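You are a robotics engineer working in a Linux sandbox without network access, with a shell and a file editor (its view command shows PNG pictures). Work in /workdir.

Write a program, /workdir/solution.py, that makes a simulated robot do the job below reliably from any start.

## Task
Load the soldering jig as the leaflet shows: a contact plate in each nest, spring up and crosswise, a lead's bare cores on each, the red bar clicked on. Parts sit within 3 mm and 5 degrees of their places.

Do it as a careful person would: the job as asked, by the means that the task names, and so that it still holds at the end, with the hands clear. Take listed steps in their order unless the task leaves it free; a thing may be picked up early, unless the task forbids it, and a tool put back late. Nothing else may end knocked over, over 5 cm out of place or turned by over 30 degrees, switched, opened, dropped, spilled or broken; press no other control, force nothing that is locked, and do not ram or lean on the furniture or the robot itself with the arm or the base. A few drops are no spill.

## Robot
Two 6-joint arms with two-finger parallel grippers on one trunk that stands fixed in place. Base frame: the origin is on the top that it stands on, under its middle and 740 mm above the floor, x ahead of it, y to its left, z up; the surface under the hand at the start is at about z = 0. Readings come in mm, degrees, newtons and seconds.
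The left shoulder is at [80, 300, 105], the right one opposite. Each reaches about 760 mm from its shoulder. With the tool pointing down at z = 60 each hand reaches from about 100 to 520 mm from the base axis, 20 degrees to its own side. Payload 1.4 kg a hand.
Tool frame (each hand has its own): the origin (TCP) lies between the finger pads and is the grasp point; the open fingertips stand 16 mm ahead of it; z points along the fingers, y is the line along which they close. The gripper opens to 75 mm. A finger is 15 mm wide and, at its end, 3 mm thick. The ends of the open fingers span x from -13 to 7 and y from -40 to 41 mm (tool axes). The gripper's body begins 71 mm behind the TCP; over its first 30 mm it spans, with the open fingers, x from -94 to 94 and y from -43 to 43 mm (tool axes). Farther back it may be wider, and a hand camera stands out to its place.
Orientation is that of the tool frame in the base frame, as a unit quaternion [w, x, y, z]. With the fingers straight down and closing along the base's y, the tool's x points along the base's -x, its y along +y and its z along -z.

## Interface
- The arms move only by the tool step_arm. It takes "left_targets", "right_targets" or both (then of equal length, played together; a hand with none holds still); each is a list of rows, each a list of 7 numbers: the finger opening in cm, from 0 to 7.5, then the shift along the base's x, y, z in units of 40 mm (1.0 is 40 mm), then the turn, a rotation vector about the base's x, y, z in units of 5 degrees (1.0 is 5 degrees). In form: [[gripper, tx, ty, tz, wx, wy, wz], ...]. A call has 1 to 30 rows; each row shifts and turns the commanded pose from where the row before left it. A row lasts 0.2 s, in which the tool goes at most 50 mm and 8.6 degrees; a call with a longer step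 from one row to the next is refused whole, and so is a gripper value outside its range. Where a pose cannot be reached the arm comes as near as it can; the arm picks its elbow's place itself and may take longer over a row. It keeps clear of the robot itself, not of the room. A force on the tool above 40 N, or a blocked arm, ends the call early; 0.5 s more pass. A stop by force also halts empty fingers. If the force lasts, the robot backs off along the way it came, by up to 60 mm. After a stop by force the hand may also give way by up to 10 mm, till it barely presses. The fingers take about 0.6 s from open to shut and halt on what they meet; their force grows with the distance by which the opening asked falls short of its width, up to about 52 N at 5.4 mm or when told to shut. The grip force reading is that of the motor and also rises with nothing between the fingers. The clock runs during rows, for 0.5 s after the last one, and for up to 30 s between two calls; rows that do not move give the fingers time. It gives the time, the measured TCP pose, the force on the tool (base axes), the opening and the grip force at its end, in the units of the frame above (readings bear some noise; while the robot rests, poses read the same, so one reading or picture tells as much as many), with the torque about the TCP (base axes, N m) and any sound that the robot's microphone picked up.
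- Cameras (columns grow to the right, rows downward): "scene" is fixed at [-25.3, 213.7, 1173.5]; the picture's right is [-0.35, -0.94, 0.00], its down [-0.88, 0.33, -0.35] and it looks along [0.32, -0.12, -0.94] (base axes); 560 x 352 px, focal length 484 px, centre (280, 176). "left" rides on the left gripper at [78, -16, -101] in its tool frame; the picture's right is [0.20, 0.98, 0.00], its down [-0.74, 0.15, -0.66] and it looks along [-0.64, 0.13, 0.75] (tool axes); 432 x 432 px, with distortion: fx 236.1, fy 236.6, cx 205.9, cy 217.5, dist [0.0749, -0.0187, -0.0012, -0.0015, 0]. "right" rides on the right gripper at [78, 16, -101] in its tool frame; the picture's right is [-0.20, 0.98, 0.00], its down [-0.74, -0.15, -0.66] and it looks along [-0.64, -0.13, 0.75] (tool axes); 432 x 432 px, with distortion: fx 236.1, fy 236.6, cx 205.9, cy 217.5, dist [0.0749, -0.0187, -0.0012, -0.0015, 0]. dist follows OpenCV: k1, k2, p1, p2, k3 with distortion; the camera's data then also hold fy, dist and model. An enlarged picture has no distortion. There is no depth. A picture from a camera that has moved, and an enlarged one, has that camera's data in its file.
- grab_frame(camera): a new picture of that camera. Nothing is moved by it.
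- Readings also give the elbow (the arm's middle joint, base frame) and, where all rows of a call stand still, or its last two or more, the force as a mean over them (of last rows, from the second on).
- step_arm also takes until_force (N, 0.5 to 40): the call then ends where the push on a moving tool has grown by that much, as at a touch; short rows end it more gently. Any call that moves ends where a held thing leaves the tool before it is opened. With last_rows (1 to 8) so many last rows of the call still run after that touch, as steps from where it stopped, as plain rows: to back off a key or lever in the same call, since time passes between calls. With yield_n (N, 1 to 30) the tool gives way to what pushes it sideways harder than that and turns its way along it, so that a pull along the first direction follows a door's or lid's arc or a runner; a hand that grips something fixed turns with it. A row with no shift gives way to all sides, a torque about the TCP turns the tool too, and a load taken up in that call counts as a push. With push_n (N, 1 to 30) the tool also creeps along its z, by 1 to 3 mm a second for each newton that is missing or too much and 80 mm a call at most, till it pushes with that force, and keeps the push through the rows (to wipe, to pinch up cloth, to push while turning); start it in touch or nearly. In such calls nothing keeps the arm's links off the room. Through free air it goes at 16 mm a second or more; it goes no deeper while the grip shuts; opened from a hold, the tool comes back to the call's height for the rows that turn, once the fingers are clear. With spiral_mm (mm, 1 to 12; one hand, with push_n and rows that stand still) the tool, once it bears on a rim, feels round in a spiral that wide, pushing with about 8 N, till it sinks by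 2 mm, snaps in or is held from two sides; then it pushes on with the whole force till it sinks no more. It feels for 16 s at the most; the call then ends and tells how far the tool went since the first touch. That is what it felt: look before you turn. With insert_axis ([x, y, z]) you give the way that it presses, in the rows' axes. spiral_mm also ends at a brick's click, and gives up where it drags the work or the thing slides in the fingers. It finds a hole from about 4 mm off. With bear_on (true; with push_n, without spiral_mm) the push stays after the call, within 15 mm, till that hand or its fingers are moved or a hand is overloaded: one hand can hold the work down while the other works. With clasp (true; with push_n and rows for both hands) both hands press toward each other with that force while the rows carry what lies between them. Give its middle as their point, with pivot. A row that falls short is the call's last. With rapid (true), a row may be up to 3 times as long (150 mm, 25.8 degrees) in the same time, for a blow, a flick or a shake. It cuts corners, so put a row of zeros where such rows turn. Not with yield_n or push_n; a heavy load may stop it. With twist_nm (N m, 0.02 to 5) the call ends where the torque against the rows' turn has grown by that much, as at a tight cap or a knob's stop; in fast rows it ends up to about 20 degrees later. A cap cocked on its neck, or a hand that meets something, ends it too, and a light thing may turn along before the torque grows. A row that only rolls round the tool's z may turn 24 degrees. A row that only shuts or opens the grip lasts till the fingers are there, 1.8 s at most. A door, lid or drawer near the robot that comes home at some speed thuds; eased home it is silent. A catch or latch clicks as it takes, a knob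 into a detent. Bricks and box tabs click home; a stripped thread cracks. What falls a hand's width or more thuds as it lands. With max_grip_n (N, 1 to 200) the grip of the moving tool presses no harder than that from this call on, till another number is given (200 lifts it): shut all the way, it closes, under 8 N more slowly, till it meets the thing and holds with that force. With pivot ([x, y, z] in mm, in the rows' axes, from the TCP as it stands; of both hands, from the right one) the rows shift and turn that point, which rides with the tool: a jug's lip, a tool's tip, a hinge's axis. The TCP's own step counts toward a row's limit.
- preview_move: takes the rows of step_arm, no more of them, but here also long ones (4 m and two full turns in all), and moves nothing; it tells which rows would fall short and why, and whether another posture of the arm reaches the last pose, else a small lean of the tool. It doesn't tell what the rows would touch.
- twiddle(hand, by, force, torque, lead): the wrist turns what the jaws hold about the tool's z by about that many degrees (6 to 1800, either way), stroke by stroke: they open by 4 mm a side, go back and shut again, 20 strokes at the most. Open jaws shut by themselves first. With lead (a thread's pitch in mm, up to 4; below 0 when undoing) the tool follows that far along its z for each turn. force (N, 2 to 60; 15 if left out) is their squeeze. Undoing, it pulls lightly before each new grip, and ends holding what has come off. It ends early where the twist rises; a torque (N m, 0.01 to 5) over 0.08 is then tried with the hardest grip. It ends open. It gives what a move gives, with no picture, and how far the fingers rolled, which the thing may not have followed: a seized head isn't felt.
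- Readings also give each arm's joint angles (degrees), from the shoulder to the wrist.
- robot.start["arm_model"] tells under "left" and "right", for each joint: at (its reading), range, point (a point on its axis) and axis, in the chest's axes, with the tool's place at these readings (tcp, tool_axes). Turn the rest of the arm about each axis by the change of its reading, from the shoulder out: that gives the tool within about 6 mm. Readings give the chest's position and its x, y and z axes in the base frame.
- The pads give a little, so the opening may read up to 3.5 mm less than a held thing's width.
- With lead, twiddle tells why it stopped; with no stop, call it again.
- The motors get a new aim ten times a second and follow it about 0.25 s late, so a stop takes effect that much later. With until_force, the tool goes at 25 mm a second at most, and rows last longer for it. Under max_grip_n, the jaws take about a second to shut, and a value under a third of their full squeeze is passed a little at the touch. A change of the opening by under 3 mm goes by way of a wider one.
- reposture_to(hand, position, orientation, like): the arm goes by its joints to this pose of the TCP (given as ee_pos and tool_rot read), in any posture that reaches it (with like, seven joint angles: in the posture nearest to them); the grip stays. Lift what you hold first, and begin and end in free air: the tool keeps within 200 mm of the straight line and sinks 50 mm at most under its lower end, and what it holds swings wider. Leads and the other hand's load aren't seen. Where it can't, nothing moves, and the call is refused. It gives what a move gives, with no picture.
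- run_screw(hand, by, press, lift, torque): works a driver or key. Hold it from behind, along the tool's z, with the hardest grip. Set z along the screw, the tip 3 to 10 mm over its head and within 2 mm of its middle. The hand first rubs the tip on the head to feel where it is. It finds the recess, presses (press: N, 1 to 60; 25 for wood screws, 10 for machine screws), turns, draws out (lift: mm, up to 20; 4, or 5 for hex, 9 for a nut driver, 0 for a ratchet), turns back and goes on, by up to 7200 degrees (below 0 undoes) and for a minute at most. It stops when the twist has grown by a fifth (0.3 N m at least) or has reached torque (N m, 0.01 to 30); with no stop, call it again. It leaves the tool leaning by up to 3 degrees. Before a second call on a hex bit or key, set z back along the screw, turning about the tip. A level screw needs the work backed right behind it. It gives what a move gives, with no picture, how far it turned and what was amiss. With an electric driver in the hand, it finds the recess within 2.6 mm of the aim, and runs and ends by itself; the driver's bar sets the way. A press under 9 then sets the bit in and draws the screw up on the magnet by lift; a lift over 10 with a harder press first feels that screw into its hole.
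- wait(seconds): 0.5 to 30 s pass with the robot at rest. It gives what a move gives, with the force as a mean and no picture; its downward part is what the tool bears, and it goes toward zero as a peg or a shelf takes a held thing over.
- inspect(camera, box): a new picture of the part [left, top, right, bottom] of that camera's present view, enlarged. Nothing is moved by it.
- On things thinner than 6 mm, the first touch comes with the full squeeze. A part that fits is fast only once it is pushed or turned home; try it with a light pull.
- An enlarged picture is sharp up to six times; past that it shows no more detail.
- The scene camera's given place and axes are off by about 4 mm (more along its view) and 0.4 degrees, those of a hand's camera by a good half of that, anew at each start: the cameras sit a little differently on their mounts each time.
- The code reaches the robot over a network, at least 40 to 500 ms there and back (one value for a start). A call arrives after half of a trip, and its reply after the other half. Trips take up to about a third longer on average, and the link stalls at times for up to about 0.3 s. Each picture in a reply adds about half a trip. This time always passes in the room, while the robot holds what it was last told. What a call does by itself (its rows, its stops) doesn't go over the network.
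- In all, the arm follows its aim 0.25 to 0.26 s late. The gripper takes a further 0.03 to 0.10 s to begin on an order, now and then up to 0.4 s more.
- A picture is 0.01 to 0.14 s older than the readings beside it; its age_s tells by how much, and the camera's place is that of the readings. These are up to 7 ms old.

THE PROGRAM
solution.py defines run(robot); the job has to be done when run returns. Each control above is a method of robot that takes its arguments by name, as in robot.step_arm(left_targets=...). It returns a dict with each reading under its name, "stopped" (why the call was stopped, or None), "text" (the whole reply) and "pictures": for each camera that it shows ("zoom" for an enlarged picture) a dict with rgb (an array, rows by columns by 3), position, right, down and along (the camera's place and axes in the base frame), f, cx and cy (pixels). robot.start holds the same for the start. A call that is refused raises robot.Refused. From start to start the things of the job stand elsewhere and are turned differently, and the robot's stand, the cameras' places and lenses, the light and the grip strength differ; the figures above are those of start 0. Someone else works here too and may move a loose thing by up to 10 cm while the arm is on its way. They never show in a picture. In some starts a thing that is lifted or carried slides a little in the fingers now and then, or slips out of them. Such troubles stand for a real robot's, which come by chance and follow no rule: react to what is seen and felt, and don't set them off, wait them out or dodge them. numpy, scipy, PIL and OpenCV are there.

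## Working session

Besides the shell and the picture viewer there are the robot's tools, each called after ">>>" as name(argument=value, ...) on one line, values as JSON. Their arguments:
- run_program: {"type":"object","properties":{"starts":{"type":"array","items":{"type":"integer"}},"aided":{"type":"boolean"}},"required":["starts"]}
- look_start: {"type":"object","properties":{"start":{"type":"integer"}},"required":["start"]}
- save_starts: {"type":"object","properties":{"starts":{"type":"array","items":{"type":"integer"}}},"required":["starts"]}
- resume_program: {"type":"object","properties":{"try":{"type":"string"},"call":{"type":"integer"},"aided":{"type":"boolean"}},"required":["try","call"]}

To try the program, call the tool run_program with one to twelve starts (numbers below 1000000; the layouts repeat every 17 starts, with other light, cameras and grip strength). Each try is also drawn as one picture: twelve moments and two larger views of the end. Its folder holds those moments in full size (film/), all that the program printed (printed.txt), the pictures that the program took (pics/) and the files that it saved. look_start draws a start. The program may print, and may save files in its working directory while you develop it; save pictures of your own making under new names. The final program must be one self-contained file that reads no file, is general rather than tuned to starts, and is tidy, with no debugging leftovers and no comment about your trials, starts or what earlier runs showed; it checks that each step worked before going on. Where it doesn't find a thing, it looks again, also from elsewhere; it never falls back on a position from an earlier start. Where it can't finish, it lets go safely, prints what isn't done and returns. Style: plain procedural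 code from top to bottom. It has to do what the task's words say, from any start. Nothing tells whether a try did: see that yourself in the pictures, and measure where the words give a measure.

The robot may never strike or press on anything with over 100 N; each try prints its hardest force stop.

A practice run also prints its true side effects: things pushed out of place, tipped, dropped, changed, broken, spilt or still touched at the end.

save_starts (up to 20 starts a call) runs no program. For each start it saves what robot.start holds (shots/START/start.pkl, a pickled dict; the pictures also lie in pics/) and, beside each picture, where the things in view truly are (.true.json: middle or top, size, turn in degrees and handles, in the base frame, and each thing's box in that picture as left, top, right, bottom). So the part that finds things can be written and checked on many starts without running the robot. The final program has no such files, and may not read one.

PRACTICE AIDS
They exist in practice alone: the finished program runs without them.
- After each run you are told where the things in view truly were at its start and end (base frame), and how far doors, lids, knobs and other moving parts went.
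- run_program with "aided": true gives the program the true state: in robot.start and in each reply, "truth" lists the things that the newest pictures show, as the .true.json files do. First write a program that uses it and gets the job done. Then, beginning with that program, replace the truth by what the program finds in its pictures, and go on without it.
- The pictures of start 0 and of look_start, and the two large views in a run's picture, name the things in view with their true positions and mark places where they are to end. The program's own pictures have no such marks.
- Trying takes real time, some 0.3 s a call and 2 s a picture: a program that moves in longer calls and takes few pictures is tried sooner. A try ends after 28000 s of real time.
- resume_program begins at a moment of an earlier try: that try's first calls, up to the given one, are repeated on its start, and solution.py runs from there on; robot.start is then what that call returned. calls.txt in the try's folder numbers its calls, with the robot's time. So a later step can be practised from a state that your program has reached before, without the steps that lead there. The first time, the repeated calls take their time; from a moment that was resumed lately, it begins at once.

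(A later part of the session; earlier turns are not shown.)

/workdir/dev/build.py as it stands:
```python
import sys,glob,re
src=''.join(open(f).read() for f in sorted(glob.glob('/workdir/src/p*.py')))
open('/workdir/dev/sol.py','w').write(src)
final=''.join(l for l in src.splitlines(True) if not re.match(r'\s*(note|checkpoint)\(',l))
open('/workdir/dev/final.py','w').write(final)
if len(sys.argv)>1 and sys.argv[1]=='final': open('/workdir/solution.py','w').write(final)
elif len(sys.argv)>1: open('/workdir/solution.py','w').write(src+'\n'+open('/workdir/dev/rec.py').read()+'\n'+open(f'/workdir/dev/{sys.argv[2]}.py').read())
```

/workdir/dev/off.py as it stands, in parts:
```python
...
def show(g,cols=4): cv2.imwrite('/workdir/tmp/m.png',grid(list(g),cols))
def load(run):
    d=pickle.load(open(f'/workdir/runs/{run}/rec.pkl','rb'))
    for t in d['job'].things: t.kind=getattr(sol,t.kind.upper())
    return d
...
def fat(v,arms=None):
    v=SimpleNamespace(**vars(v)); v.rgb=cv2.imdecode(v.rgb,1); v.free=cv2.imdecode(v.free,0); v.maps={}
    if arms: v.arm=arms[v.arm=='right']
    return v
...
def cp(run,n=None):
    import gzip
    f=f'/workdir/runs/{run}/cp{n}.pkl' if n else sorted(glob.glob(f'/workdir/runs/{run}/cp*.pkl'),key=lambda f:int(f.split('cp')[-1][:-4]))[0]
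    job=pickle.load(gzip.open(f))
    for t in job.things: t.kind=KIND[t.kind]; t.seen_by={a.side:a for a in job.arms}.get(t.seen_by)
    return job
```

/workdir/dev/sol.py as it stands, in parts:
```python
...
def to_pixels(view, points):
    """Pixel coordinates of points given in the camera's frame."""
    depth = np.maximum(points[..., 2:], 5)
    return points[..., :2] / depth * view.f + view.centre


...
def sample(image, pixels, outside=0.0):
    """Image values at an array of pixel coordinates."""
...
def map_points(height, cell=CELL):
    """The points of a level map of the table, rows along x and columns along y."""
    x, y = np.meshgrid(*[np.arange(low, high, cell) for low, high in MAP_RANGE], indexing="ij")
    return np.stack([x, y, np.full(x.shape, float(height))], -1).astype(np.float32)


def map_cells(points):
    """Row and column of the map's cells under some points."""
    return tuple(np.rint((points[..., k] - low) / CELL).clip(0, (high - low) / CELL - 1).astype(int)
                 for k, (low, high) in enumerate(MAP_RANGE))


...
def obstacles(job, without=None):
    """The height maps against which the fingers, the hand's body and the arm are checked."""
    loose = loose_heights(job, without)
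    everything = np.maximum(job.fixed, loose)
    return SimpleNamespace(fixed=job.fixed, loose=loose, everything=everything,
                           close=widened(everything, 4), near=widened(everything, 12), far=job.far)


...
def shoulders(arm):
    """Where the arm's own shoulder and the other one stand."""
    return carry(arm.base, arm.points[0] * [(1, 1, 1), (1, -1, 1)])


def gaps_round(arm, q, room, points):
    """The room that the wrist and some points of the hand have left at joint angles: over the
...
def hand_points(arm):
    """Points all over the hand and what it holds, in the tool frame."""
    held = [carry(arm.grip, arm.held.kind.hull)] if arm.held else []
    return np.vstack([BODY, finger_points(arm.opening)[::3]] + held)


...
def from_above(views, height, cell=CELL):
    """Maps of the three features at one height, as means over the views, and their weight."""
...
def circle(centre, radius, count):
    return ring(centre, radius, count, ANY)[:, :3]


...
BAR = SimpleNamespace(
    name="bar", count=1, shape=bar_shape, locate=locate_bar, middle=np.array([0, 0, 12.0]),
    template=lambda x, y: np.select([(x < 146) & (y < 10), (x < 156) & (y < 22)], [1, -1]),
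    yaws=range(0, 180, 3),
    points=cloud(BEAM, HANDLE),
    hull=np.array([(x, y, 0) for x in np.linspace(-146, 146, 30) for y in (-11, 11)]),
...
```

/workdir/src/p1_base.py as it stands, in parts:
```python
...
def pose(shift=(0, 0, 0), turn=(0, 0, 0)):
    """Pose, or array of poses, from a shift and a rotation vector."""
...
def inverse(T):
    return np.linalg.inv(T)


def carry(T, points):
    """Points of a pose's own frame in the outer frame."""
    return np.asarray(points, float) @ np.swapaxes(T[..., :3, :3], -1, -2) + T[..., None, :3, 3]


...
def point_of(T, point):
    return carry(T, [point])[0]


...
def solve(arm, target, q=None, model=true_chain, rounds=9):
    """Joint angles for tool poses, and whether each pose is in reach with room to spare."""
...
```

>>> run_program(starts=[88,92,93,96,97,98,100,94,86,99], aided=true)

```text
start 88: the program ran to its end; ended at 1212 s after 543 calls; force stops 0; side effects: none; picture: runs/027_start88/film.png
truly, at the start (base frame, mm): riveted contact plate middle [487.0, 53.0, 7.0], turned -161.0 degrees; stripped lead middle [341.0, 627.0, 21.0], turned -90.0 degrees; riveted contact plate middle [424.0, -40.0, 7.0], turned -34.0 degrees; stripped lead middle [341.0, 701.0, 5.0], turned 92.0 degrees; riveted contact plate middle [280.0, -87.0, 7.0], turned 145.0 degrees; stripped lead middle [341.0, 533.0, 21.0], turned -90.0 degrees; riveted contact plate middle [393.0, 200.0, 19.0], turned -17.0 degrees; stripped lead middle [341.0, 486.0, 21.0], turned -90.0 degrees; riveted contact plate middle [355.0, 270.0, 19.0], turned -139.0 degrees; stripped lead middle [340.0, 439.0, 21.0], turned -90.0 degrees; clamp bar middle [278.0, -197.0, 14.0], turned 21.0 degrees; lead rack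 middle [340.0, 533.0, 11.0], turned -90.0 degrees; shut rosin tin middle [630.0, -260.0, 11.0], turned -65.0 degrees; plate board middle [388.0, -27.0, 9.0], turned -93.0 degrees; plate board middle [320.0, -15.0, 9.0], turned -90.0 degrees; half-used wire spool middle [660.0, -150.0, 14.0], turned 110.0 degrees
truly, at the end (base frame, mm): riveted contact plate middle [495.0, 200.0, 29.0], turned 180.0 degrees; stripped lead middle [366.0, 350.0, 27.0], turned -90.0 degrees; riveted contact plate middle [496.0, 351.0, 29.0], turned 180.0 degrees; stripped lead middle [366.0, 300.0, 27.0], turned -90.0 degrees; riveted contact plate middle [496.0, 150.0, 29.0], turned 180.0 degrees; stripped lead middle [366.0, 150.0, 27.0], turned -90.0 degrees; riveted contact plate middle [496.0, 249.0, 29.0], turned 180.0 degrees; stripped lead middle [366.0, 250.0, 27.0], turned -90.0 degrees; riveted contact plate middle [495.0, 301.0, 29.0], turned -180.0 degrees; stripped lead middle [366.0, 200.0, 27.0], turned -90.0 degrees; clamp bar middle [399.0, 250.0, 45.0], turned -90.0 degrees; lead rack middle [340.0, 533.0, 11.0], turned -90.0 degrees
The jig is loaded and the bar has clicked on.

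start 92: the program ran to its end; ended at 980 s after 516 calls; force stops 0; side effects: none; picture: runs/027_start92/film.png
truly, at the start (base frame, mm): riveted contact plate middle [370.0, -17.0, 7.0], turned -71.0 degrees; stripped lead middle [291.0, 641.0, 5.0], turned -87.0 degrees; riveted contact plate middle [199.0, -157.0, 7.0], turned 19.0 degrees; stripped lead middle [292.0, 533.0, 21.0], turned -89.0 degrees; riveted contact plate middle [159.0, -86.0, 23.0], turned -165.0 degrees; stripped lead middle [293.0, 486.0, 21.0], turned -89.0 degrees; riveted contact plate middle [288.0, 136.0, 19.0], turned -46.0 degrees; stripped lead middle [294.0, 439.0, 21.0], turned -89.0 degrees; riveted contact plate middle [288.0, 21.0, 7.0], turned -1.0 degrees; stripped lead middle [295.0, 392.0, 21.0], turned -89.0 degrees; clamp bar middle [326.0, -228.0, 14.0], turned 11.0 degrees; leaflet middle [593.0, 200.0, 133.0], turned -91.0 degrees; shut rosin tin middle [580.0, -310.0, 11.0], turned -65.0 degrees; plate board middle [404.0, -98.0, 9.0], turned -86.0 degrees; lead rack middle [292.0, 486.0, 11.0], turned -89.0 degrees; half-used wire spool middle [610.0, -200.0, 14.0], turned 110.0 degrees
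truly, at the end (base frame, mm): riveted contact plate middle [445.0, 200.0, 29.0], turned -178.0 degrees; stripped lead middle [316.0, 250.0, 27.0], turned -90.0 degrees; riveted contact plate middle [446.0, 299.0, 29.0], turned 180.0 degrees; stripped lead middle [316.0, 100.0, 27.0], turned -90.0 degrees; riveted contact plate middle [446.0, 101.0, 29.0], turned 180.0 degrees; stripped lead middle [316.0, 200.0, 27.0], turned -90.0 degrees; riveted contact plate middle [446.0, 149.0, 29.0], turned -180.0 degrees; stripped lead middle [316.0, 300.0, 27.0], turned -90.0 degrees; riveted contact plate middle [446.0, 249.0, 29.0], turned -180.0 degrees; stripped lead middle [316.0, 150.0, 27.0], turned -90.0 degrees; clamp bar middle [349.0, 200.0, 45.0], turned -90.0 degrees; lead rack middle [292.0, 486.0, 11.0], turned -89.0 degrees; shut rosin tin middle [580.0, -310.0, 11.0], turned -65.0 degrees; taped grommet carton middle [600.0, 700.0, 43.0], turned -94.0 degrees
The jig is loaded and the bar has clicked on.

start 93: the program ran to its end; ended at 905 s after 471 calls; force stops 0; side effects: none; picture: runs/027_start93/film.png
truly, at the start (base frame, mm): riveted contact plate middle [443.0, 194.0, 19.0], turned 139.0 degrees; stripped lead middle [322.0, 731.0, 5.0], turned -55.0 degrees; stripped lead middle [306.0, 598.0, 21.0], turned -92.0 degrees; riveted contact plate middle [424.0, -227.0, 7.0], turned 72.0 degrees; stripped lead middle [305.0, 551.0, 21.0], turned -92.0 degrees; stripped lead middle [303.0, 504.0, 21.0], turned -92.0 degrees; stripped lead middle [372.0, 285.0, 17.0], turned 180.0 degrees; clamp bar middle [387.0, -145.0, 14.0], turned 10.0 degrees; leaflet middle [640.0, 245.0, 133.0], turned -87.0 degrees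; shut rosin tin middle [630.0, -260.0, 11.0], turned -65.0 degrees; lead rack middle [304.0, 551.0, 11.0], turned -92.0 degrees; plate board middle [420.0, -15.0, 9.0], turned -90.0 degrees; plate board middle [320.0, -15.0, 9.0], turned -90.0 degrees; half-used wire spool middle [660.0, -150.0, 14.0], turned 110.0 degrees
truly, at the end (base frame, mm): riveted contact plate middle [495.0, 199.0, 29.0], turned 180.0 degrees; stripped lead middle [366.0, 350.0, 27.0], turned -90.0 degrees; riveted contact plate middle [496.0, 150.0, 29.0], turned -180.0 degrees; stripped lead middle [366.0, 250.0, 27.0], turned -90.0 degrees; stripped lead middle [366.0, 200.0, 27.0], turned -90.0 degrees; riveted contact plate middle [496.0, 300.0, 29.0], turned 180.0 degrees; stripped lead middle [366.0, 150.0, 27.0], turned -90.0 degrees; riveted contact plate middle [496.0, 249.0, 29.0], turned -180.0 degrees; stripped lead middle [366.0, 300.0, 27.0], turned -90.0 degrees; clamp bar middle [399.0, 250.0, 45.0], turned -90.0 degrees; lead rack middle [304.0, 550.0, 11.0], turned -92.0 degrees
The jig is loaded and the bar has clicked on.

start 96: the program ran to its end; ended at 1271 s after 556 calls; force stops 0; side effects: none; picture: runs/027_start96/film.png
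truly, at the start (base frame, mm): riveted contact plate middle [439.0, -179.0, 7.0], turned -48.0 degrees; stripped lead middle [321.0, 540.0, 5.0], turned -70.0 degrees; riveted contact plate middle [459.0, -81.0, 19.0], turned -63.0 degrees; stripped lead middle [354.0, 393.0, 21.0], turned -87.0 degrees; stripped lead middle [357.0, 346.0, 21.0], turned -87.0 degrees; riveted contact plate middle [220.0, -261.0, 7.0], turned 31.0 degrees; stripped lead middle [283.0, 260.0, 19.0], turned -68.0 degrees; riveted contact plate middle [315.0, -203.0, 7.0], turned 114.0 degrees; clamp bar middle [252.0, -407.0, 14.0], turned -167.0 degrees; lead rack middle [356.0, 346.0, 11.0], turned -87.0 degrees; plate board middle [349.0, -246.0, 9.0], turned -93.0 degrees; plate board middle [270.0, -215.0, 9.0], turned -90.0 degrees; half-used wire spool middle [610.0, -350.0, 14.0], turned 110.0 degrees; shut rosin tin middle [580.0, -460.0, 11.0], turned -65.0 degrees; leaflet middle [592.0, 55.0, 133.0], turned -90.0 degrees; taped grommet carton middle [600.0, 550.0, 43.0], turned -94.0 degrees
truly, at the end (base frame, mm): riveted contact plate middle [446.0, 51.0, 29.0], turned -180.0 degrees; stripped lead middle [316.0, 50.0, 27.0], turned -90.0 degrees; stripped lead middle [316.0, 100.0, 27.0], turned -90.0 degrees; stripped lead middle [316.0, 0.0, 27.0], turned -90.0 degrees; riveted contact plate middle [445.0, 0.0, 29.0], turned -180.0 degrees; stripped lead middle [316.0, -50.0, 27.0], turned -90.0 degrees; clamp bar middle [349.0, 50.0, 45.0], turned -90.0 degrees; lead rack middle [356.0, 346.0, 11.0], turned -87.0 degrees; plate board middle [349.0, -246.0, 9.0], turned -93.0 degrees; plate board middle [270.0, -215.0, 9.0], turned -90.0 degrees; shut rosin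 tin middle [580.0, -460.0, 11.0], turned -65.0 degrees; taped grommet carton middle [600.0, 550.0, 43.0], turned -94.0 degrees; half-used wire spool middle [610.0, -350.0, 14.0], turned 110.0 degrees
The jig is loaded and the bar has clicked on.

start 97: the program ran to its end; ended at 1046 s after 510 calls; force stops 0; side effects: none; picture: runs/027_start97/film.png
truly, at the start (base frame, mm): riveted contact plate middle [446.0, 155.0, 19.0], turned 104.0 degrees; stripped lead middle [288.0, 727.0, 5.0], turned -47.0 degrees; riveted contact plate middle [258.0, -61.0, 7.0], turned -5.0 degrees; stripped lead middle [357.0, 604.0, 21.0], turned -82.0 degrees; riveted contact plate middle [344.0, -219.0, 7.0], turned -168.0 degrees; stripped lead middle [364.0, 557.0, 21.0], turned -82.0 degrees; riveted contact plate middle [324.0, 257.0, 19.0], turned -145.0 degrees; stripped lead middle [370.0, 510.0, 21.0], turned -82.0 degrees; riveted contact plate middle [385.0, 265.0, 19.0], turned 176.0 degrees; stripped lead middle [292.0, 426.0, 5.0], turned 87.0 degrees; clamp bar middle [204.0, -156.0, 14.0], turned -3.0 degrees; leaflet middle [641.0, 237.0, 133.0], turned -92.0 degrees; shut rosin tin middle [630.0, -260.0, 11.0], turned -65.0 degrees; lead rack middle [363.0, 557.0, 11.0], turned -82.0 degrees; plate board middle [420.0, -15.0, 9.0], turned -90.0 degrees; plate board middle [320.0, -15.0, 9.0], turned -90.0 degrees
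truly, at the end (base frame, mm): riveted contact plate middle [496.0, 200.0, 29.0], turned 180.0 degrees; stripped lead middle [366.0, 300.0, 27.0], turned -90.0 degrees; riveted contact plate middle [496.0, 249.0, 29.0], turned -180.0 degrees; stripped lead middle [366.0, 150.0, 27.0], turned -90.0 degrees; stripped lead middle [366.0, 350.0, 27.0], turned -90.0 degrees; riveted contact plate middle [496.0, 350.0, 29.0], turned -180.0 degrees; stripped lead middle [366.0, 200.0, 27.0], turned -90.0 degrees; riveted contact plate middle [496.0, 300.0, 29.0], turned -180.0 degrees; stripped lead middle [366.0, 250.0, 27.0], turned -90.0 degrees; clamp bar middle [399.0, 250.0, 45.0], turned -90.0 degrees; lead rack middle [363.0, 557.0, 11.0], turned -82.0 degrees
The jig is loaded and the bar has clicked on.

start 98: the program ran to its end; ended at 1167 s after 690 calls; force stops 0; side effects: none; picture: runs/027_start98/film.png
truly, at the start (base frame, mm): riveted contact plate middle [459.0, -125.0, 12.0], turned -146.0 degrees; stripped lead middle [214.0, 652.0, 5.0], turned 55.0 degrees; stripped lead middle [320.0, 502.0, 21.0], turned -99.0 degrees; stripped lead middle [313.0, 456.0, 21.0], turned -99.0 degrees; riveted contact plate middle [223.0, -56.0, 7.0], turned 118.0 degrees; stripped lead middle [306.0, 409.0, 21.0], turned -99.0 degrees; riveted contact plate middle [511.0, -19.0, 12.0], turned -58.0 degrees; stripped lead middle [299.0, 363.0, 21.0], turned -99.0 degrees; clamp bar middle [400.0, -279.0, 14.0], turned -23.0 degrees; lead rack middle [312.0, 456.0, 11.0], turned -99.0 degrees; plate board middle [426.0, -113.0, 9.0], turned -87.0 degrees; plate board middle [320.0, -115.0, 9.0], turned -90.0 degrees; shut rosin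 tin middle [630.0, -360.0, 11.0], turned -65.0 degrees; half-used wire spool middle [660.0, -250.0, 14.0], turned 110.0 degrees; taped grommet carton middle [650.0, 650.0, 43.0], turned -94.0 degrees
truly, at the end (base frame, mm): riveted contact plate middle [495.0, 251.0, 29.0], turned -180.0 degrees; stripped lead middle [366.0, 250.0, 27.0], turned -90.0 degrees; riveted contact plate middle [496.0, 49.0, 29.0], turned -180.0 degrees; stripped lead middle [366.0, 100.0, 27.0], turned -90.0 degrees; riveted contact plate middle [496.0, 101.0, 29.0], turned 180.0 degrees; stripped lead middle [366.0, 50.0, 27.0], turned -90.0 degrees; riveted contact plate middle [496.0, 150.0, 29.0], turned -180.0 degrees; stripped lead middle [366.0, 150.0, 27.0], turned -90.0 degrees; riveted contact plate middle [496.0, 200.0, 29.0], turned -180.0 degrees; stripped lead middle [366.0, 200.0, 27.0], turned -90.0 degrees; clamp bar middle [399.0, 150.0, 45.0], turned 90.0 degrees; lead rack middle [312.0, 456.0, 11.0], turned -99.0 degrees; plate board middle [320.0, -115.0, 9.0], turned -90.0 degrees; plate board middle [426.0, -113.0, 9.0], turned -87.0 degrees
The jig is loaded and the bar has clicked on.

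start 100: the program ran to its end; ended at 1102 s after 556 calls; force stops 0; side effects: none; picture: runs/027_start100/film.png
truly, at the start (base frame, mm): riveted contact plate middle [209.0, 15.0, 7.0], turned 121.0 degrees; stripped lead middle [319.0, 682.0, 5.0], turned -96.0 degrees; riveted contact plate middle [347.0, 155.0, 19.0], turned -155.0 degrees; stripped lead middle [342.0, 565.0, 21.0], turned -97.0 degrees; stripped lead middle [336.0, 518.0, 21.0], turned -97.0 degrees; riveted contact plate middle [362.0, -179.0, 7.0], turned -54.0 degrees; stripped lead middle [330.0, 472.0, 21.0], turned -97.0 degrees; riveted contact plate middle [318.0, 243.0, 19.0], turned -101.0 degrees; stripped lead middle [245.0, 365.0, 5.0], turned -90.0 degrees; clamp bar middle [279.0, -222.0, 14.0], turned 177.0 degrees; lead rack middle [336.0, 518.0, 11.0], turned -97.0 degrees; shut rosin tin middle [580.0, -310.0, 11.0], turned -65.0 degrees; plate board middle [360.0, -91.0, 9.0], turned -90.0 degrees; half-used wire spool middle [610.0, -200.0, 14.0], turned 110.0 degrees; plate board middle [270.0, -65.0, 9.0], turned -90.0 degrees; taped grommet carton middle [600.0, 700.0, 43.0], turned -94.0 degrees
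truly, at the end (base frame, mm): riveted contact plate middle [446.0, 249.0, 29.0], turned -180.0 degrees; stripped lead middle [316.0, 250.0, 27.0], turned -90.0 degrees; riveted contact plate middle [446.0, 101.0, 29.0], turned -180.0 degrees; stripped lead middle [316.0, 100.0, 27.0], turned -90.0 degrees; stripped lead middle [316.0, 150.0, 27.0], turned -90.0 degrees; riveted contact plate middle [446.0, 199.0, 29.0], turned -180.0 degrees; stripped lead middle [316.0, 200.0, 27.0], turned -90.0 degrees; riveted contact plate middle [446.0, 150.0, 29.0], turned -180.0 degrees; stripped lead middle [316.0, 300.0, 27.0], turned -90.0 degrees; clamp bar middle [349.0, 200.0, 45.0], turned -90.0 degrees; lead rack middle [336.0, 518.0, 11.0], turned -97.0 degrees; shut rosin tin middle [580.0, -310.0, 11.0], turned -65.0 degrees; plate board middle [360.0, -91.0, 9.0], turned -90.0 degrees; plate board middle [270.0, -65.0, 9.0], turned -90.0 degrees; taped grommet carton middle [600.0, 700.0, 43.0], turned -94.0 degrees
The jig is loaded and the bar has clicked on.

start 94: the program ran to its end; ended at 1291 s after 732 calls; force stops 0; side effects: none; picture: runs/027_start94/film.png
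truly, at the start (base frame, mm): riveted contact plate middle [402.0, -123.0, 7.0], turned -145.0 degrees; stripped lead middle [357.0, 632.0, 21.0], turned -93.0 degrees; riveted contact plate middle [366.0, 261.0, 19.0], turned 147.0 degrees; stripped lead middle [355.0, 585.0, 21.0], turned -93.0 degrees; riveted contact plate middle [395.0, -30.0, 7.0], turned -92.0 degrees; stripped lead middle [287.0, 765.0, 5.0], turned 49.0 degrees; riveted contact plate middle [463.0, 198.0, 19.0], turned 57.0 degrees; stripped lead middle [350.0, 491.0, 21.0], turned -93.0 degrees; riveted contact plate middle [503.0, 2.0, 7.0], turned 173.0 degrees; stripped lead middle [278.0, 391.0, 16.0], turned 120.0 degrees; clamp bar middle [179.0, -227.0, 14.0], turned -88.0 degrees; leaflet middle [637.0, 275.0, 133.0], turned -91.0 degrees; shut rosin tin middle [630.0, -260.0, 11.0], turned -65.0 degrees; lead rack middle [352.0, 538.0, 11.0], turned -93.0 degrees; plate board middle [424.0, -1.0, 9.0], turned -74.0 degrees; plate board middle [320.0, -15.0, 9.0], turned -90.0 degrees
truly, at the end (base frame, mm): riveted contact plate middle [495.0, 150.0, 29.0], turned 180.0 degrees; stripped lead middle [366.0, 350.0, 27.0], turned -90.0 degrees; riveted contact plate middle [495.0, 251.0, 29.0], turned 179.0 degrees; stripped lead middle [366.0, 200.0, 27.0], turned -90.0 degrees; riveted contact plate middle [496.0, 201.0, 29.0], turned -180.0 degrees; stripped lead middle [366.0, 150.0, 27.0], turned -90.0 degrees; riveted contact plate middle [496.0, 349.0, 29.0], turned -180.0 degrees; stripped lead middle [366.0, 250.0, 27.0], turned -90.0 degrees; riveted contact plate middle [496.0, 299.0, 29.0], turned -180.0 degrees; stripped lead middle [366.0, 300.0, 27.0],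 turned -90.0 degrees; clamp bar middle [179.0, -227.0, 14.0], turned -88.0 degrees; lead rack middle [352.0, 538.0, 11.0], turned -93.0 degrees; leaflet middle [637.0, 275.0, 133.0], turned -91.0 degrees
Not done: the bar is not on.

start 86: the program ran to its end; ended at 1038 s after 494 calls; force stops 0; side effects: none; picture: runs/027_start86/film.png
truly, at the start (base frame, mm): riveted contact plate middle [352.0, 183.0, 19.0], turned -148.0 degrees; stripped lead middle [432.0, 581.0, 5.0], turned -86.0 degrees; riveted contact plate middle [363.0, 91.0, 19.0], turned 86.0 degrees; stripped lead middle [378.0, 490.0, 21.0], turned -95.0 degrees; riveted contact plate middle [319.0, 23.0, 19.0], turned 54.0 degrees; stripped lead middle [374.0, 443.0, 21.0], turned -95.0 degrees; riveted contact plate middle [225.0, -123.0, 7.0], turned 136.0 degrees; stripped lead middle [312.0, 381.0, 21.0], turned 83.0 degrees; riveted contact plate middle [260.0, 27.0, 19.0], turned 155.0 degrees; stripped lead middle [272.0, 324.0, 8.0], turned -87.0 degrees; clamp bar middle [222.0, -201.0, 14.0], turned 180.0 degrees; lead rack middle [373.0, 443.0, 11.0], turned -95.0 degrees; plate board middle [420.0, -115.0, 9.0], turned -90.0 degrees; plate board middle [320.0, -115.0, 9.0], turned -90.0 degrees; shut rosin tin middle [630.0, -360.0, 11.0], turned -65.0 degrees; half-used wire spool middle [660.0, -250.0, 14.0], turned 110.0 degrees
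truly, at the end (base frame, mm): riveted contact plate middle [495.0, 51.0, 29.0], turned -180.0 degrees; stripped lead middle [366.0, 200.0, 27.0], turned -90.0 degrees; riveted contact plate middle [496.0, 199.0, 29.0], turned -180.0 degrees; stripped lead middle [366.0, 50.0, 27.0], turned -90.0 degrees; riveted contact plate middle [496.0, 100.0, 29.0], turned -180.0 degrees; stripped lead middle [366.0, 100.0, 27.0], turned -90.0 degrees; riveted contact plate middle [495.0, 250.0, 29.0], turned -180.0 degrees; stripped lead middle [366.0, 150.0, 27.0], turned -90.0 degrees; riveted contact plate middle [496.0, 151.0, 29.0], turned -180.0 degrees; stripped lead middle [366.0, 250.0, 27.0], turned -90.0 degrees; clamp bar middle [399.0, 150.0, 45.0], turned -90.0 degrees; lead rack middle [372.0, 446.0, 11.0], turned -95.0 degrees; plate board middle [320.0, -115.0, 9.0], turned -90.0 degrees
The jig is loaded and the bar has clicked on.

start 99: the program ran to its end; ended at 1171 s after 622 calls; force stops 0; side effects: none; picture: runs/027_start99/film.png
truly, at the start (base frame, mm): riveted contact plate middle [305.0, -98.0, 7.0], turned -92.0 degrees; riveted contact plate middle [384.0, 162.0, 19.0], turned -69.0 degrees; stripped lead middle [414.0, 621.0, 21.0], turned -89.0 degrees; riveted contact plate middle [255.0, -100.0, 7.0], turned 94.0 degrees; stripped lead middle [415.0, 574.0, 21.0], turned -89.0 degrees; riveted contact plate middle [253.0, 141.0, 19.0], turned -139.0 degrees; stripped lead middle [416.0, 527.0, 21.0], turned -89.0 degrees; riveted contact plate middle [355.0, 62.0, 7.0], turned -176.0 degrees; stripped lead middle [313.0, 302.0, 17.0], turned 0.0 degrees; clamp bar middle [390.0, -212.0, 14.0], turned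 -5.0 degrees; lead rack middle [414.0, 574.0, 11.0], turned -89.0 degrees; shut rosin tin middle [630.0, -260.0, 11.0], turned -65.0 degrees; plate board middle [420.0, -15.0, 9.0], turned -90.0 degrees; plate board middle [320.0, -15.0, 9.0], turned -90.0 degrees; half-used wire spool middle [660.0, -150.0, 14.0], turned 110.0 degrees
truly, at the end (base frame, mm): riveted contact plate middle [496.0, 250.0, 29.0], turned -180.0 degrees; stripped lead middle [366.0, 250.0, 27.0], turned -90.0 degrees; riveted contact plate middle [496.0, 201.0, 29.0], turned -180.0 degrees; stripped lead middle [366.0, 350.0, 27.0], turned -90.0 degrees; riveted contact plate middle [496.0, 300.0, 29.0], turned 180.0 degrees; stripped lead middle [366.0, 200.0, 27.0], turned -90.0 degrees; stripped lead middle [366.0, 150.0, 27.0], turned -90.0 degrees; riveted contact plate middle [496.0, 351.0, 29.0], turned -180.0 degrees; stripped lead middle [366.0, 300.0, 27.0], turned -90.0 degrees; clamp bar middle [399.0, 250.0, 45.0], turned -90.0 degrees; lead rack middle [414.0, 574.0, 11.0], turned -89.0 degrees
The jig is loaded and the bar has clicked on.
```

```bash
cd /workdir; grep -n LOADED runs/027_start94/log.txt; awk '/LOADED/{f=1} f' runs/027_start94/log.txt | grep -v -E 'align|confirm' | cut -c1-220 | head -70; tail -n 3 tmp/mem.txt; sort -k2 -n tmp/mem.txt | head -2
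```

```text
292:444 864 LOADED
444 864 LOADED
444 864 checkpoint
525 973 spotted
577 1050 spotted b[-200 -454   12]0.49
629 1127 spotted b[-198 -464   12]0.58
681 1204 spotted
731 1280 spotted b[-204 -474   12]0.52
23:50:01 860 3127 267/12.3/python3.13 241/13.8/python3.13 18/0.8/process_api 15/0.5/python3.13 
23:52:01 612 3374 237/11.9/python3.13 15/0.8/process_api 15/0.5/python3.13 13/0.9/python3.13 
23:54:01 431 3556 14/0.8/process_api 13/0.9/python3.13 3/0.0/ps 3/0.0/bash 
23:07:59 288 3698 14/0.7/process_api 13/0.8/python3.13 3/0.0/ps 3/0.0/bash 
22:59:59 293 3694 13/0.8/python3.13 13/0.7/process_api 3/0.0/ps 3/0.0/awk 
```

```bash
cd /workdir && grep -n spotted runs/027_start94/log.txt | cut -c1-400; tail -n 14 runs/027_start94/log.txt | cut -c1-200; cat > tmp/v.py <<'EOF'
import sys; sys.path.insert(0,'/workdir/dev')
from off import *
run=sys.argv[1]; job=cp(run); VV=pickle.load(open(f'runs/{run}/views.pkl','rb')); g=[]
for k in map(int,sys.argv[2:]):
    V=[fat(v,job.arms) for v in VV[k]]; pts=map_points(12); tot=np.zeros_like(pts); w=np.zeros_like(pts[...,:1])
    for v in V:
        local=carry(inverse(v.pose),pts); px=to_pixels(v,local); ww=(sample(v.free,px)*(local[...,2]>30)*((v.pose[2,3]-12)**2/(local**2).sum(-1))**6)[...,None]
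        tot+=ww*sample(v.rgb,px); w+=ww
    im=(tot/(w+1e-9)).astype(np.uint8)[::-1,::-1,::-1].copy()
    b,r,br,wt=from_above(V,12)
    im2=(np.dstack([wt.clip(0,1),b,r])*255).astype(np.uint8)[::-1,::-1].copy()
    for v in V:
        c=map_cells(v.pose[:3,3]); cv2.circle(im,(int(im.shape[1]-1-c[1]),int(im.shape[0]-1-c[0])),2,(0,255,0),-1)
    g+=[im,im2]
show(g,2)
EOF
python3 tmp/v.py 027_start94 0 3
```

```text
17:110 181 spotted b[-200 -454   12]0.59 l[-90 148  12]0.87 l[-88 530   4]0.85 l[-20 244  20]0.84 l[-14 390  20]0.81 l[-82 502  20]0.79 l[ -4 340  20]0.79 l[-254   54   28]0.53 p[-10  12  12]0.60 p[  18 -280    4]0.60 p[  14 -376    4]0.54 p[ 88 -52  12]0.47 p[ 124 -248    4]0.43
314:525 973 spotted
315:577 1050 spotted b[-200 -454   12]0.49
316:629 1127 spotted b[-198 -464   12]0.58
317:681 1204 spotted
318:731 1280 spotted b[-204 -474   12]0.52
462 884 confirm lead #91 at [-92.5  50.   29. ] yaw -0 tilt 2 moved [ 0.3  0.   0.   2.4  0.4 -0.2] share 0.49/72 TRUE [366.0, 300.0, 27.0] y-90.0 t0
464 891     align [ 0.4 -0.1 -0.6] 0.73 165
465 891 confirm lead #92 at [ -92.5 -100.    28.4] yaw 0 tilt 1 moved [ 0.3 -0.  -0.6  0.6  0.1  0.1] share 0.58/70 TRUE [366.0, 150.0, 27.0] y-90.0 t0
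467 894     align [ 0.4  0.2 -0.3] 0.62 333
468 894 confirm lead #93 at [-92.7  -0.2  29.2] yaw 0 tilt 1 moved [ 0.1 -0.2  0.2  0.8  0.2  0.2] share 0.53/70 TRUE [366.0, 250.0, 27.0] y-90.0 t0
470 897     align [ 0.5  0.5 -0.2] 0.51 372
471 897 confirm lead #94 at [-92.3  99.9  28.5] yaw 0 tilt 1 moved [ 0.5 -0.1 -0.5  0.7  0.2  0.2] share 0.62/69 TRUE [366.0, 350.0, 27.0] y-90.0 t0
473 900     align [ 0.2 -0.3 -0.4] 0.75 185
474 900 confirm lead #95 at [-92.8 -50.1  29.1] yaw 0 tilt 0 moved [-0.  -0.1  0.1  0.2  0.3  0.2] share 0.54/70 TRUE [366.0, 200.0, 27.0] y-90.0 t0
525 973 spotted
577 1050 spotted b[-200 -454   12]0.49
629 1127 spotted b[-198 -464   12]0.58
681 1204 spotted
731 1280 spotted b[-204 -474   12]0.52
```

View /workdir/tmp/m.png

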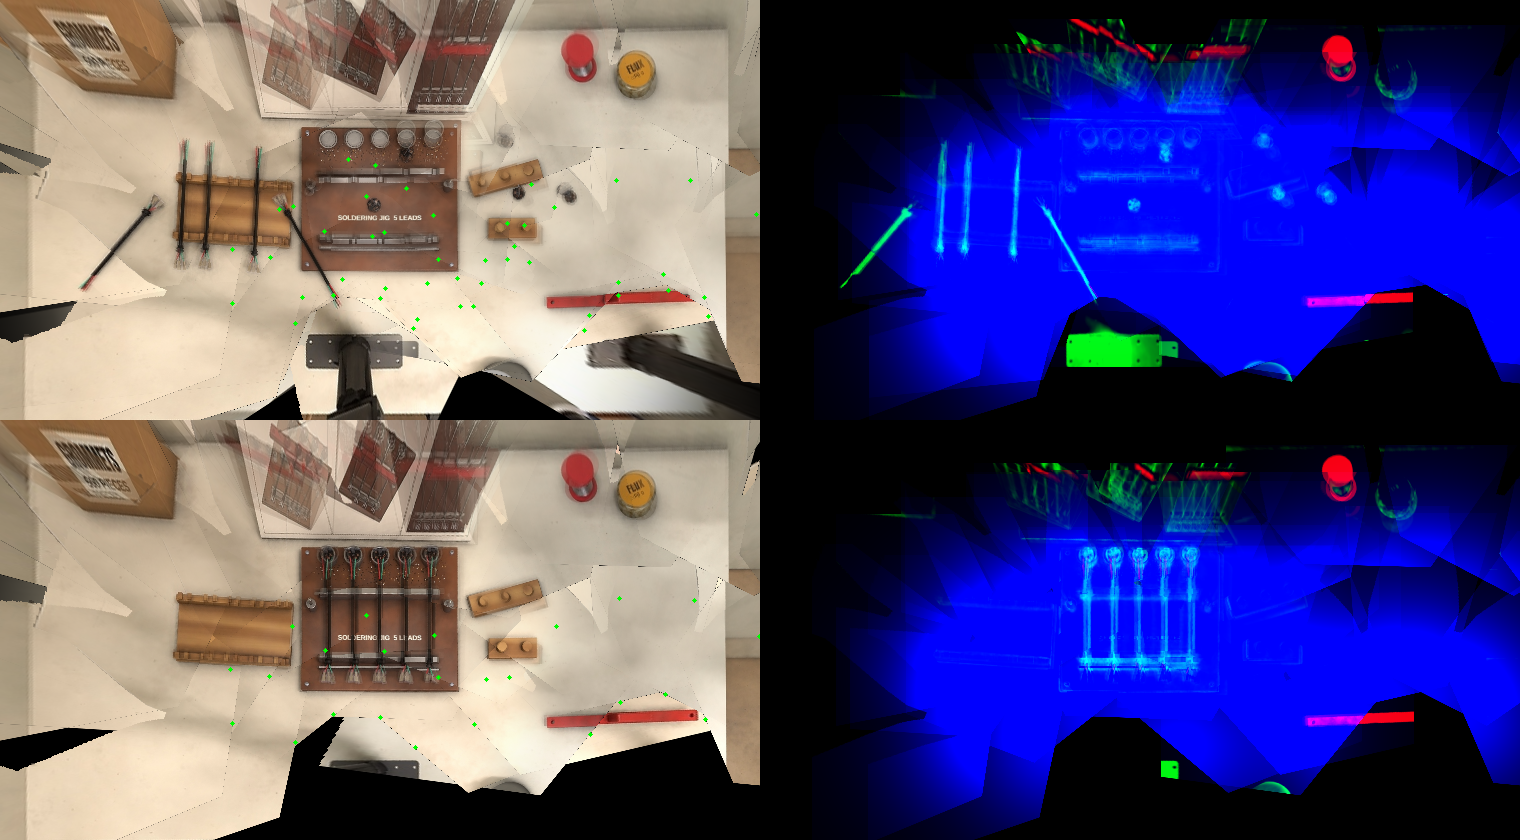

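```bash
cd /workdir && cat > tmp/v2.py <<'EOF'
import sys; sys.path.insert(0,'/workdir/dev')
from off import *
job=cp('027_start94',444); th=[t for t in job.things if t.kind is BAR][0]; print(th.pose)
print(shoulders(job.arms[0]))
for arm in job.arms:
    way=BAR.search; thing=th
    focus=point_of(thing.pose, way.focus)
    middle = way.viewpoints.mean(0)
    hands = pose(focus + np.outer(way.viewpoints[:, 0] - middle[0], thing.pose[:3, 1]))
    hands = hands[:, None] @ way.hands @ pose(-middle)
    q, usable = solve(arm, hands)
    g=gaps_round(arm,q,obstacles(job),hand_points(arm))
    print(arm.side,usable.sum(1),usable.all(0).sum(), arm.limits)
    for i in np.flatnonzero(usable.all(0)): print(i//4*15,i%4*15-15,q[0,i],q[1,i],g[:,:,i].T.ravel())
EOF
python3 tmp/v2.py; cat tmp/q.py; grep -n -E 'bar' runs/026_start77/log.txt | cut -c1-200 | head
```

```text
[[  -0.05   -1.      0.   -200.  ]
 [   1.     -0.05    0.   -454.  ]
 [   0.      0.      1.      0.  ]
 [   0.      0.      0.      1.  ]]
[[-324.45   52.4    64.1 ]
 [-282.61 -545.94   64.1 ]]
left [10  9] 9 [[-148.  -88.    2.  -88.    2. -118.]
 [ 173.  118.  175.   88.  178.  118.]]
45 -15 [ 62.6   47.35  40.34  81.45  76.28 106.15] [ 69.67  38.55  55.56  73.25  76.99 113.4 ] [107.33   2.2   79.73 -41.61]
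225 30 [ 66.81  51.94  28.49  81.23  62.55 -67.2 ] [ 73.83  41.29  47.85  68.96  64.26 -59.54] [106.62  37.27  79.02  -7.75]
240 30 [ 68.28  38.15  53.56  62.21  67.1  -49.58] [ 75.68  32.35  63.19  55.55  69.81 -42.14] [106.62  28.37  79.02  -4.31]
255 30 [ 70.53  31.07  65.58  51.39  73.8  -32.62] [ 78.27  27.    71.93  47.21  77.29 -25.46] [106.62  15.41  79.02  -7.95]
270 30 [ 73.4   27.19  71.92  45.34  82.07 -16.35] [81.4  24.43 76.03 43.18 86.05 -9.37] [ 99.96   3.43  84.37 -18.49]
285 30 [76.62 26.04 73.75 43.57 91.15 -0.5 ] [84.71 24.44 75.98 43.24 95.24  6.49] [ 79.02  -6.28 106.62 -31.4 ]
300 30 [ 79.81  27.54  71.31  45.96 100.16  15.38] [ 87.83  27.06  71.78  47.4  103.98  22.57] [ 79.02 -12.29 106.62 -43.09]
315 30 [ 82.62  31.8   64.28  52.66 108.25  31.71] [ 90.42  32.45  62.93  55.84 111.42  39.25] [ 79.02 -14.24 106.62 -51.81]
330 30 [ 84.77  39.42  51.23  64.25 114.66  48.74] [ 92.26  41.48  47.41  69.38 116.9   56.63] [ 79.02 -22.73 106.62 -55.41]
right [51 23] 23 [[-148.  -88.    2.  -88.    2. -118.]
 [ 173.  118.  175.   88.  178.  118.]]
0 0 [ 22.52  -7.9  109.64  79.83  88.47  22.87] [ 28.72 -20.47 118.98  82.79  88.49  29.06] [116.   -12.63  88.4  -18.13]
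0 15 [ 32.14 -26.92 121.9   73.26  96.38  31.63] [ 45.81 -37.74 126.59  81.43  99.23  45.19] [ 87.21 -14.93 114.81 -31.37]
15 0 [ 26.    -6.97 108.82  79.69  88.45  11.34] [ 33.03 -19.13 118.1   82.31  88.49  18.37] [116.   -26.87  88.4  -34.83]
15 15 [ 30.76 -27.87 122.51  71.86  92.46  15.65] [ 44.14 -39.21 127.25  79.55  95.74  28.68] [ 87.21 -47.42 114.81 -38.27]
15 30 [ 42.28 -49.36 134.7   67.97 101.7   24.49] [ 77.5  -53.81 134.11  85.32 114.99  59.33] [ 79.02 -47.23 106.62 -48.  ]
30 0 [ 29.56  -6.7  108.58  79.63  88.43  -0.09] [ 37.49 -18.4  117.61  82.05  88.48   7.84] [116.   -21.21  88.4  -56.32]
30 15 [ 29.25 -28.19 122.72  71.4   88.18  -0.31] [ 42.12 -40.08 127.65  78.46  91.57  12.11] [ 87.21 -58.62 114.81 -54.18]
30 30 [ 28.52 -51.63 135.52  66.55  87.6   -0.8 ] [ 60.85 -61.79 135.8   79.96 103.38  27.73] [ 79.02 -58.   106.62 -69.44]
45 0 [ 33.11  -7.11 108.92  79.66  88.41 -11.54] [ 42.01 -18.31 117.53  82.    88.46  -2.64] [116.   -21.13  88.4  -60.06]
45 15 [ 27.74 -27.86 122.51  71.93  83.92 -16.28] [ 39.93 -40.25 127.73  78.27  87.09  -4.49] [ 87.21 -67.65 114.81 -60.68]
45 30 [ 15.01 -48.88 134.56  68.29  73.76 -26.03] [ 31.07 -63.6  136.2   78.48  81.4  -11.63] [ 79.02 -63.37 106.62 -68.34]
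60 0 [ 36.56  -8.18 109.83  79.77  88.38 -23.09] [ 46.5  -18.86 117.89  82.15  88.45 -13.16] [116.   -27.44  88.4  -56.76]
60 15 [ 26.36 -26.9  121.89  73.4   80.03 -32.3 ] [ 37.8  -39.71 127.48  79.    82.73 -21.1 ] [ 87.21 -56.43 108.98 -60.2 ]
60 30 [  5.69 -42.29 132.05  72.4   64.19 -49.81] [  8.26 -57.27 134.89  83.29  65.04 -47.16] [ 79.02 -58.38 106.62 -71.57]
75 0 [ 39.78  -9.89 111.24  80.01  88.35 -34.87] [ 50.87 -20.02 118.65  82.51  88.43 -23.79] [106.1  -18.52  88.4  -60.62]
75 15 [ 25.23 -25.39 120.92  75.7   76.82 -48.37] [ 35.93 -38.51 126.94  80.57  78.89 -37.69] [ 87.21 -23.45  94.73 -61.12]
90 0 [ 42.67 -12.17 113.06  80.43  88.32 -46.99] [ 55.01 -21.79 119.76  83.12  88.41 -34.64] [ 88.4    3.56  88.4  -55.75]
90 15 [ 24.42 -23.48 119.7   78.62  74.54 -64.41] [ 34.47 -36.77 126.16  82.83  75.91 -54.18] [ 87.21   4.06  90.96 -53.89]
105 0 [ 45.05 -14.96 115.17  81.06  88.29 -59.61] [ 58.8  -24.11 121.15  84.    88.39 -45.85] [ 88.4   25.04  92.4  -34.37]
120 0 [ 46.73 -18.15 117.41  81.96  88.25 -72.92] [ 62.07 -26.93 122.72  85.21  88.36 -57.58] [ 88.4   27.57 104.4  -17.89]
330 0 [ 16.29 -11.64 112.73  80.5   88.48  46.64] [ 21.02 -24.87 121.66  84.53  88.49  51.37] [116.    28.5   88.4  -16.76]
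345 0 [ 19.25  -9.47 110.97  80.09  88.48  34.6 ] [ 24.67 -22.4  120.2   83.52  88.49  40.01] [116.    10.83  88.4  -10.39]
345 15 [ 33.26 -25.43 120.93  75.5   99.63  47.65] [ 47.   -35.81 125.72  83.89 101.76  61.54] [ 87.21   5.52 114.81 -20.78]
# reach coverage after random 100 mm moves
import sys; sys.path.insert(0,'/workdir/dev')
from off import *
def layout(s):
    T={}
    for f in glob.glob(f'shots/{s}/**/*.true.json',recursive=True):
        d=json.load(open(f)); d=d if isinstance(d,list) else d.get('things',d)
        for t in d: T[(t['name'],tuple(t['centre']))]=t
    T=list(T.values()); tin=[t for t in T if 'tin' in t['name']]
    o=np.array([tin[0]['centre'][0]-253,tin[0]['centre'][1]+510,0]) if tin else {0:(377,0,0),10:(327,0,0),16:(327,-50,0)}[s]
    class R: start=pickle.load(open(f'shots/{s}/start.pkl','rb'))
    job=new_job(R)
    for a in job.arms: a.base=pose(-np.array(o))
    job.fixed=fixed_heights(); job.far=widened(job.fixed,46); job.boards=np.zeros_like(job.fixed); job.unseen=job.fixed>9999
    for t in T:
        P=pose(np.array(t['centre'])-o,(0,0,t['yaw']))
        k=PLATE if 'contact' in t['name'] else LEAD if 'stripped' in t['name'] else BAR if 'clamp bar' in t['name'] else None
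        if k: job.things.append(SimpleNamespace(kind=k,place=None,failures=0,pose=P@{'plate':pose((0,0,-7)),'lead':pose(turn=(0,0,90))@pose((-83.3,0,0)),'bar':pose((0,0,-14))}[k.name]))
        elif 'rack' in t['name'] or 'board' in t['name']:
            h=np.array(t['size'])/2; L=carry(inverse(P),map_points(0)); job.boards[(abs(L[...,:2])<h[:2]).all(-1)]=18
    return job,o
if __name__=='__main__':
  tot={}
  for s in range(17):
    job,o=layout(s); room=obstacles(altered(job,things=[]))
    for k in KINDS:
        P=[]
        for th in job.things:
            if th.kind is k and th.pose[2,3]<9:
                a=RANDOM.uniform(0,6.283,40); r=RANDOM.uniform(50,100,40)
                c=carry(th.pose,[k.middle])[0]*(1,1,0)
                P+=list(pose(c+np.c_[r*np.cos(a),r*np.sin(a),0*a],np.outer(yaw_of(th.pose)+RANDOM.uniform(-20,20,40),(0,0,1)))@pose(-k.middle*(1,1,0))@k.lying)
        if not P: continue
        P=np.array(P); pts=carry(P,k.hull); B=carry(inverse(job.arms[0].base),pts)
        ok=(room.close[map_cells(pts)]==0).all(1)&(B[...,0]>40).all(1)&(np.hypot(B[...,0]-60,abs(B[...,1])-300)>65).all(1)&(pts[...,1]>-700).all(1); P=P[ok]
        if not len(P): continue
        E=efforts(job,k.grasps,P,room).min((0,1)); bad=np.isinf(E)
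        t=tot.setdefault(k.name,[0,0]); t[0]+=bad.sum(); t[1]+=len(P)
        if bad.any(): print(s,k.name,bad.sum(),'/',len(P),[(*(carry(p,[k.middle])[0][:2]+o[:2]).round().astype(int).tolist(),int(yaw_of(p))) for p in P[bad][:4]])
  print(tot)
292:467 840 examine bar #94 at [-198.2 -478.3    4.5] yaw 92 tilt 1 moved [  1.8 -68.3   4.5  -0.2   0.9  -0.9] share 0.62/375 TRUE [179.0, -227.0, 14.0] y-88.0 t0
297:627 1074 examine bar #95 at [-197.9 -478.1    4.1] yaw 92 tilt 1 moved [  2.1 -72.1   4.1  -0.5   1.   -1. ] share 0.65/372 TRUE [179.0, -227.0, 14.0] y-88.0 t0
300:683 1155 examine bar #96 at [-197.8 -477.9    3.5] yaw 92 tilt 1 moved [  2.2 -57.9   3.5  -0.7   1.1  -1.2] share 0.66/379 TRUE [179.0, -227.0, 14.0] y-88.0 t0
```

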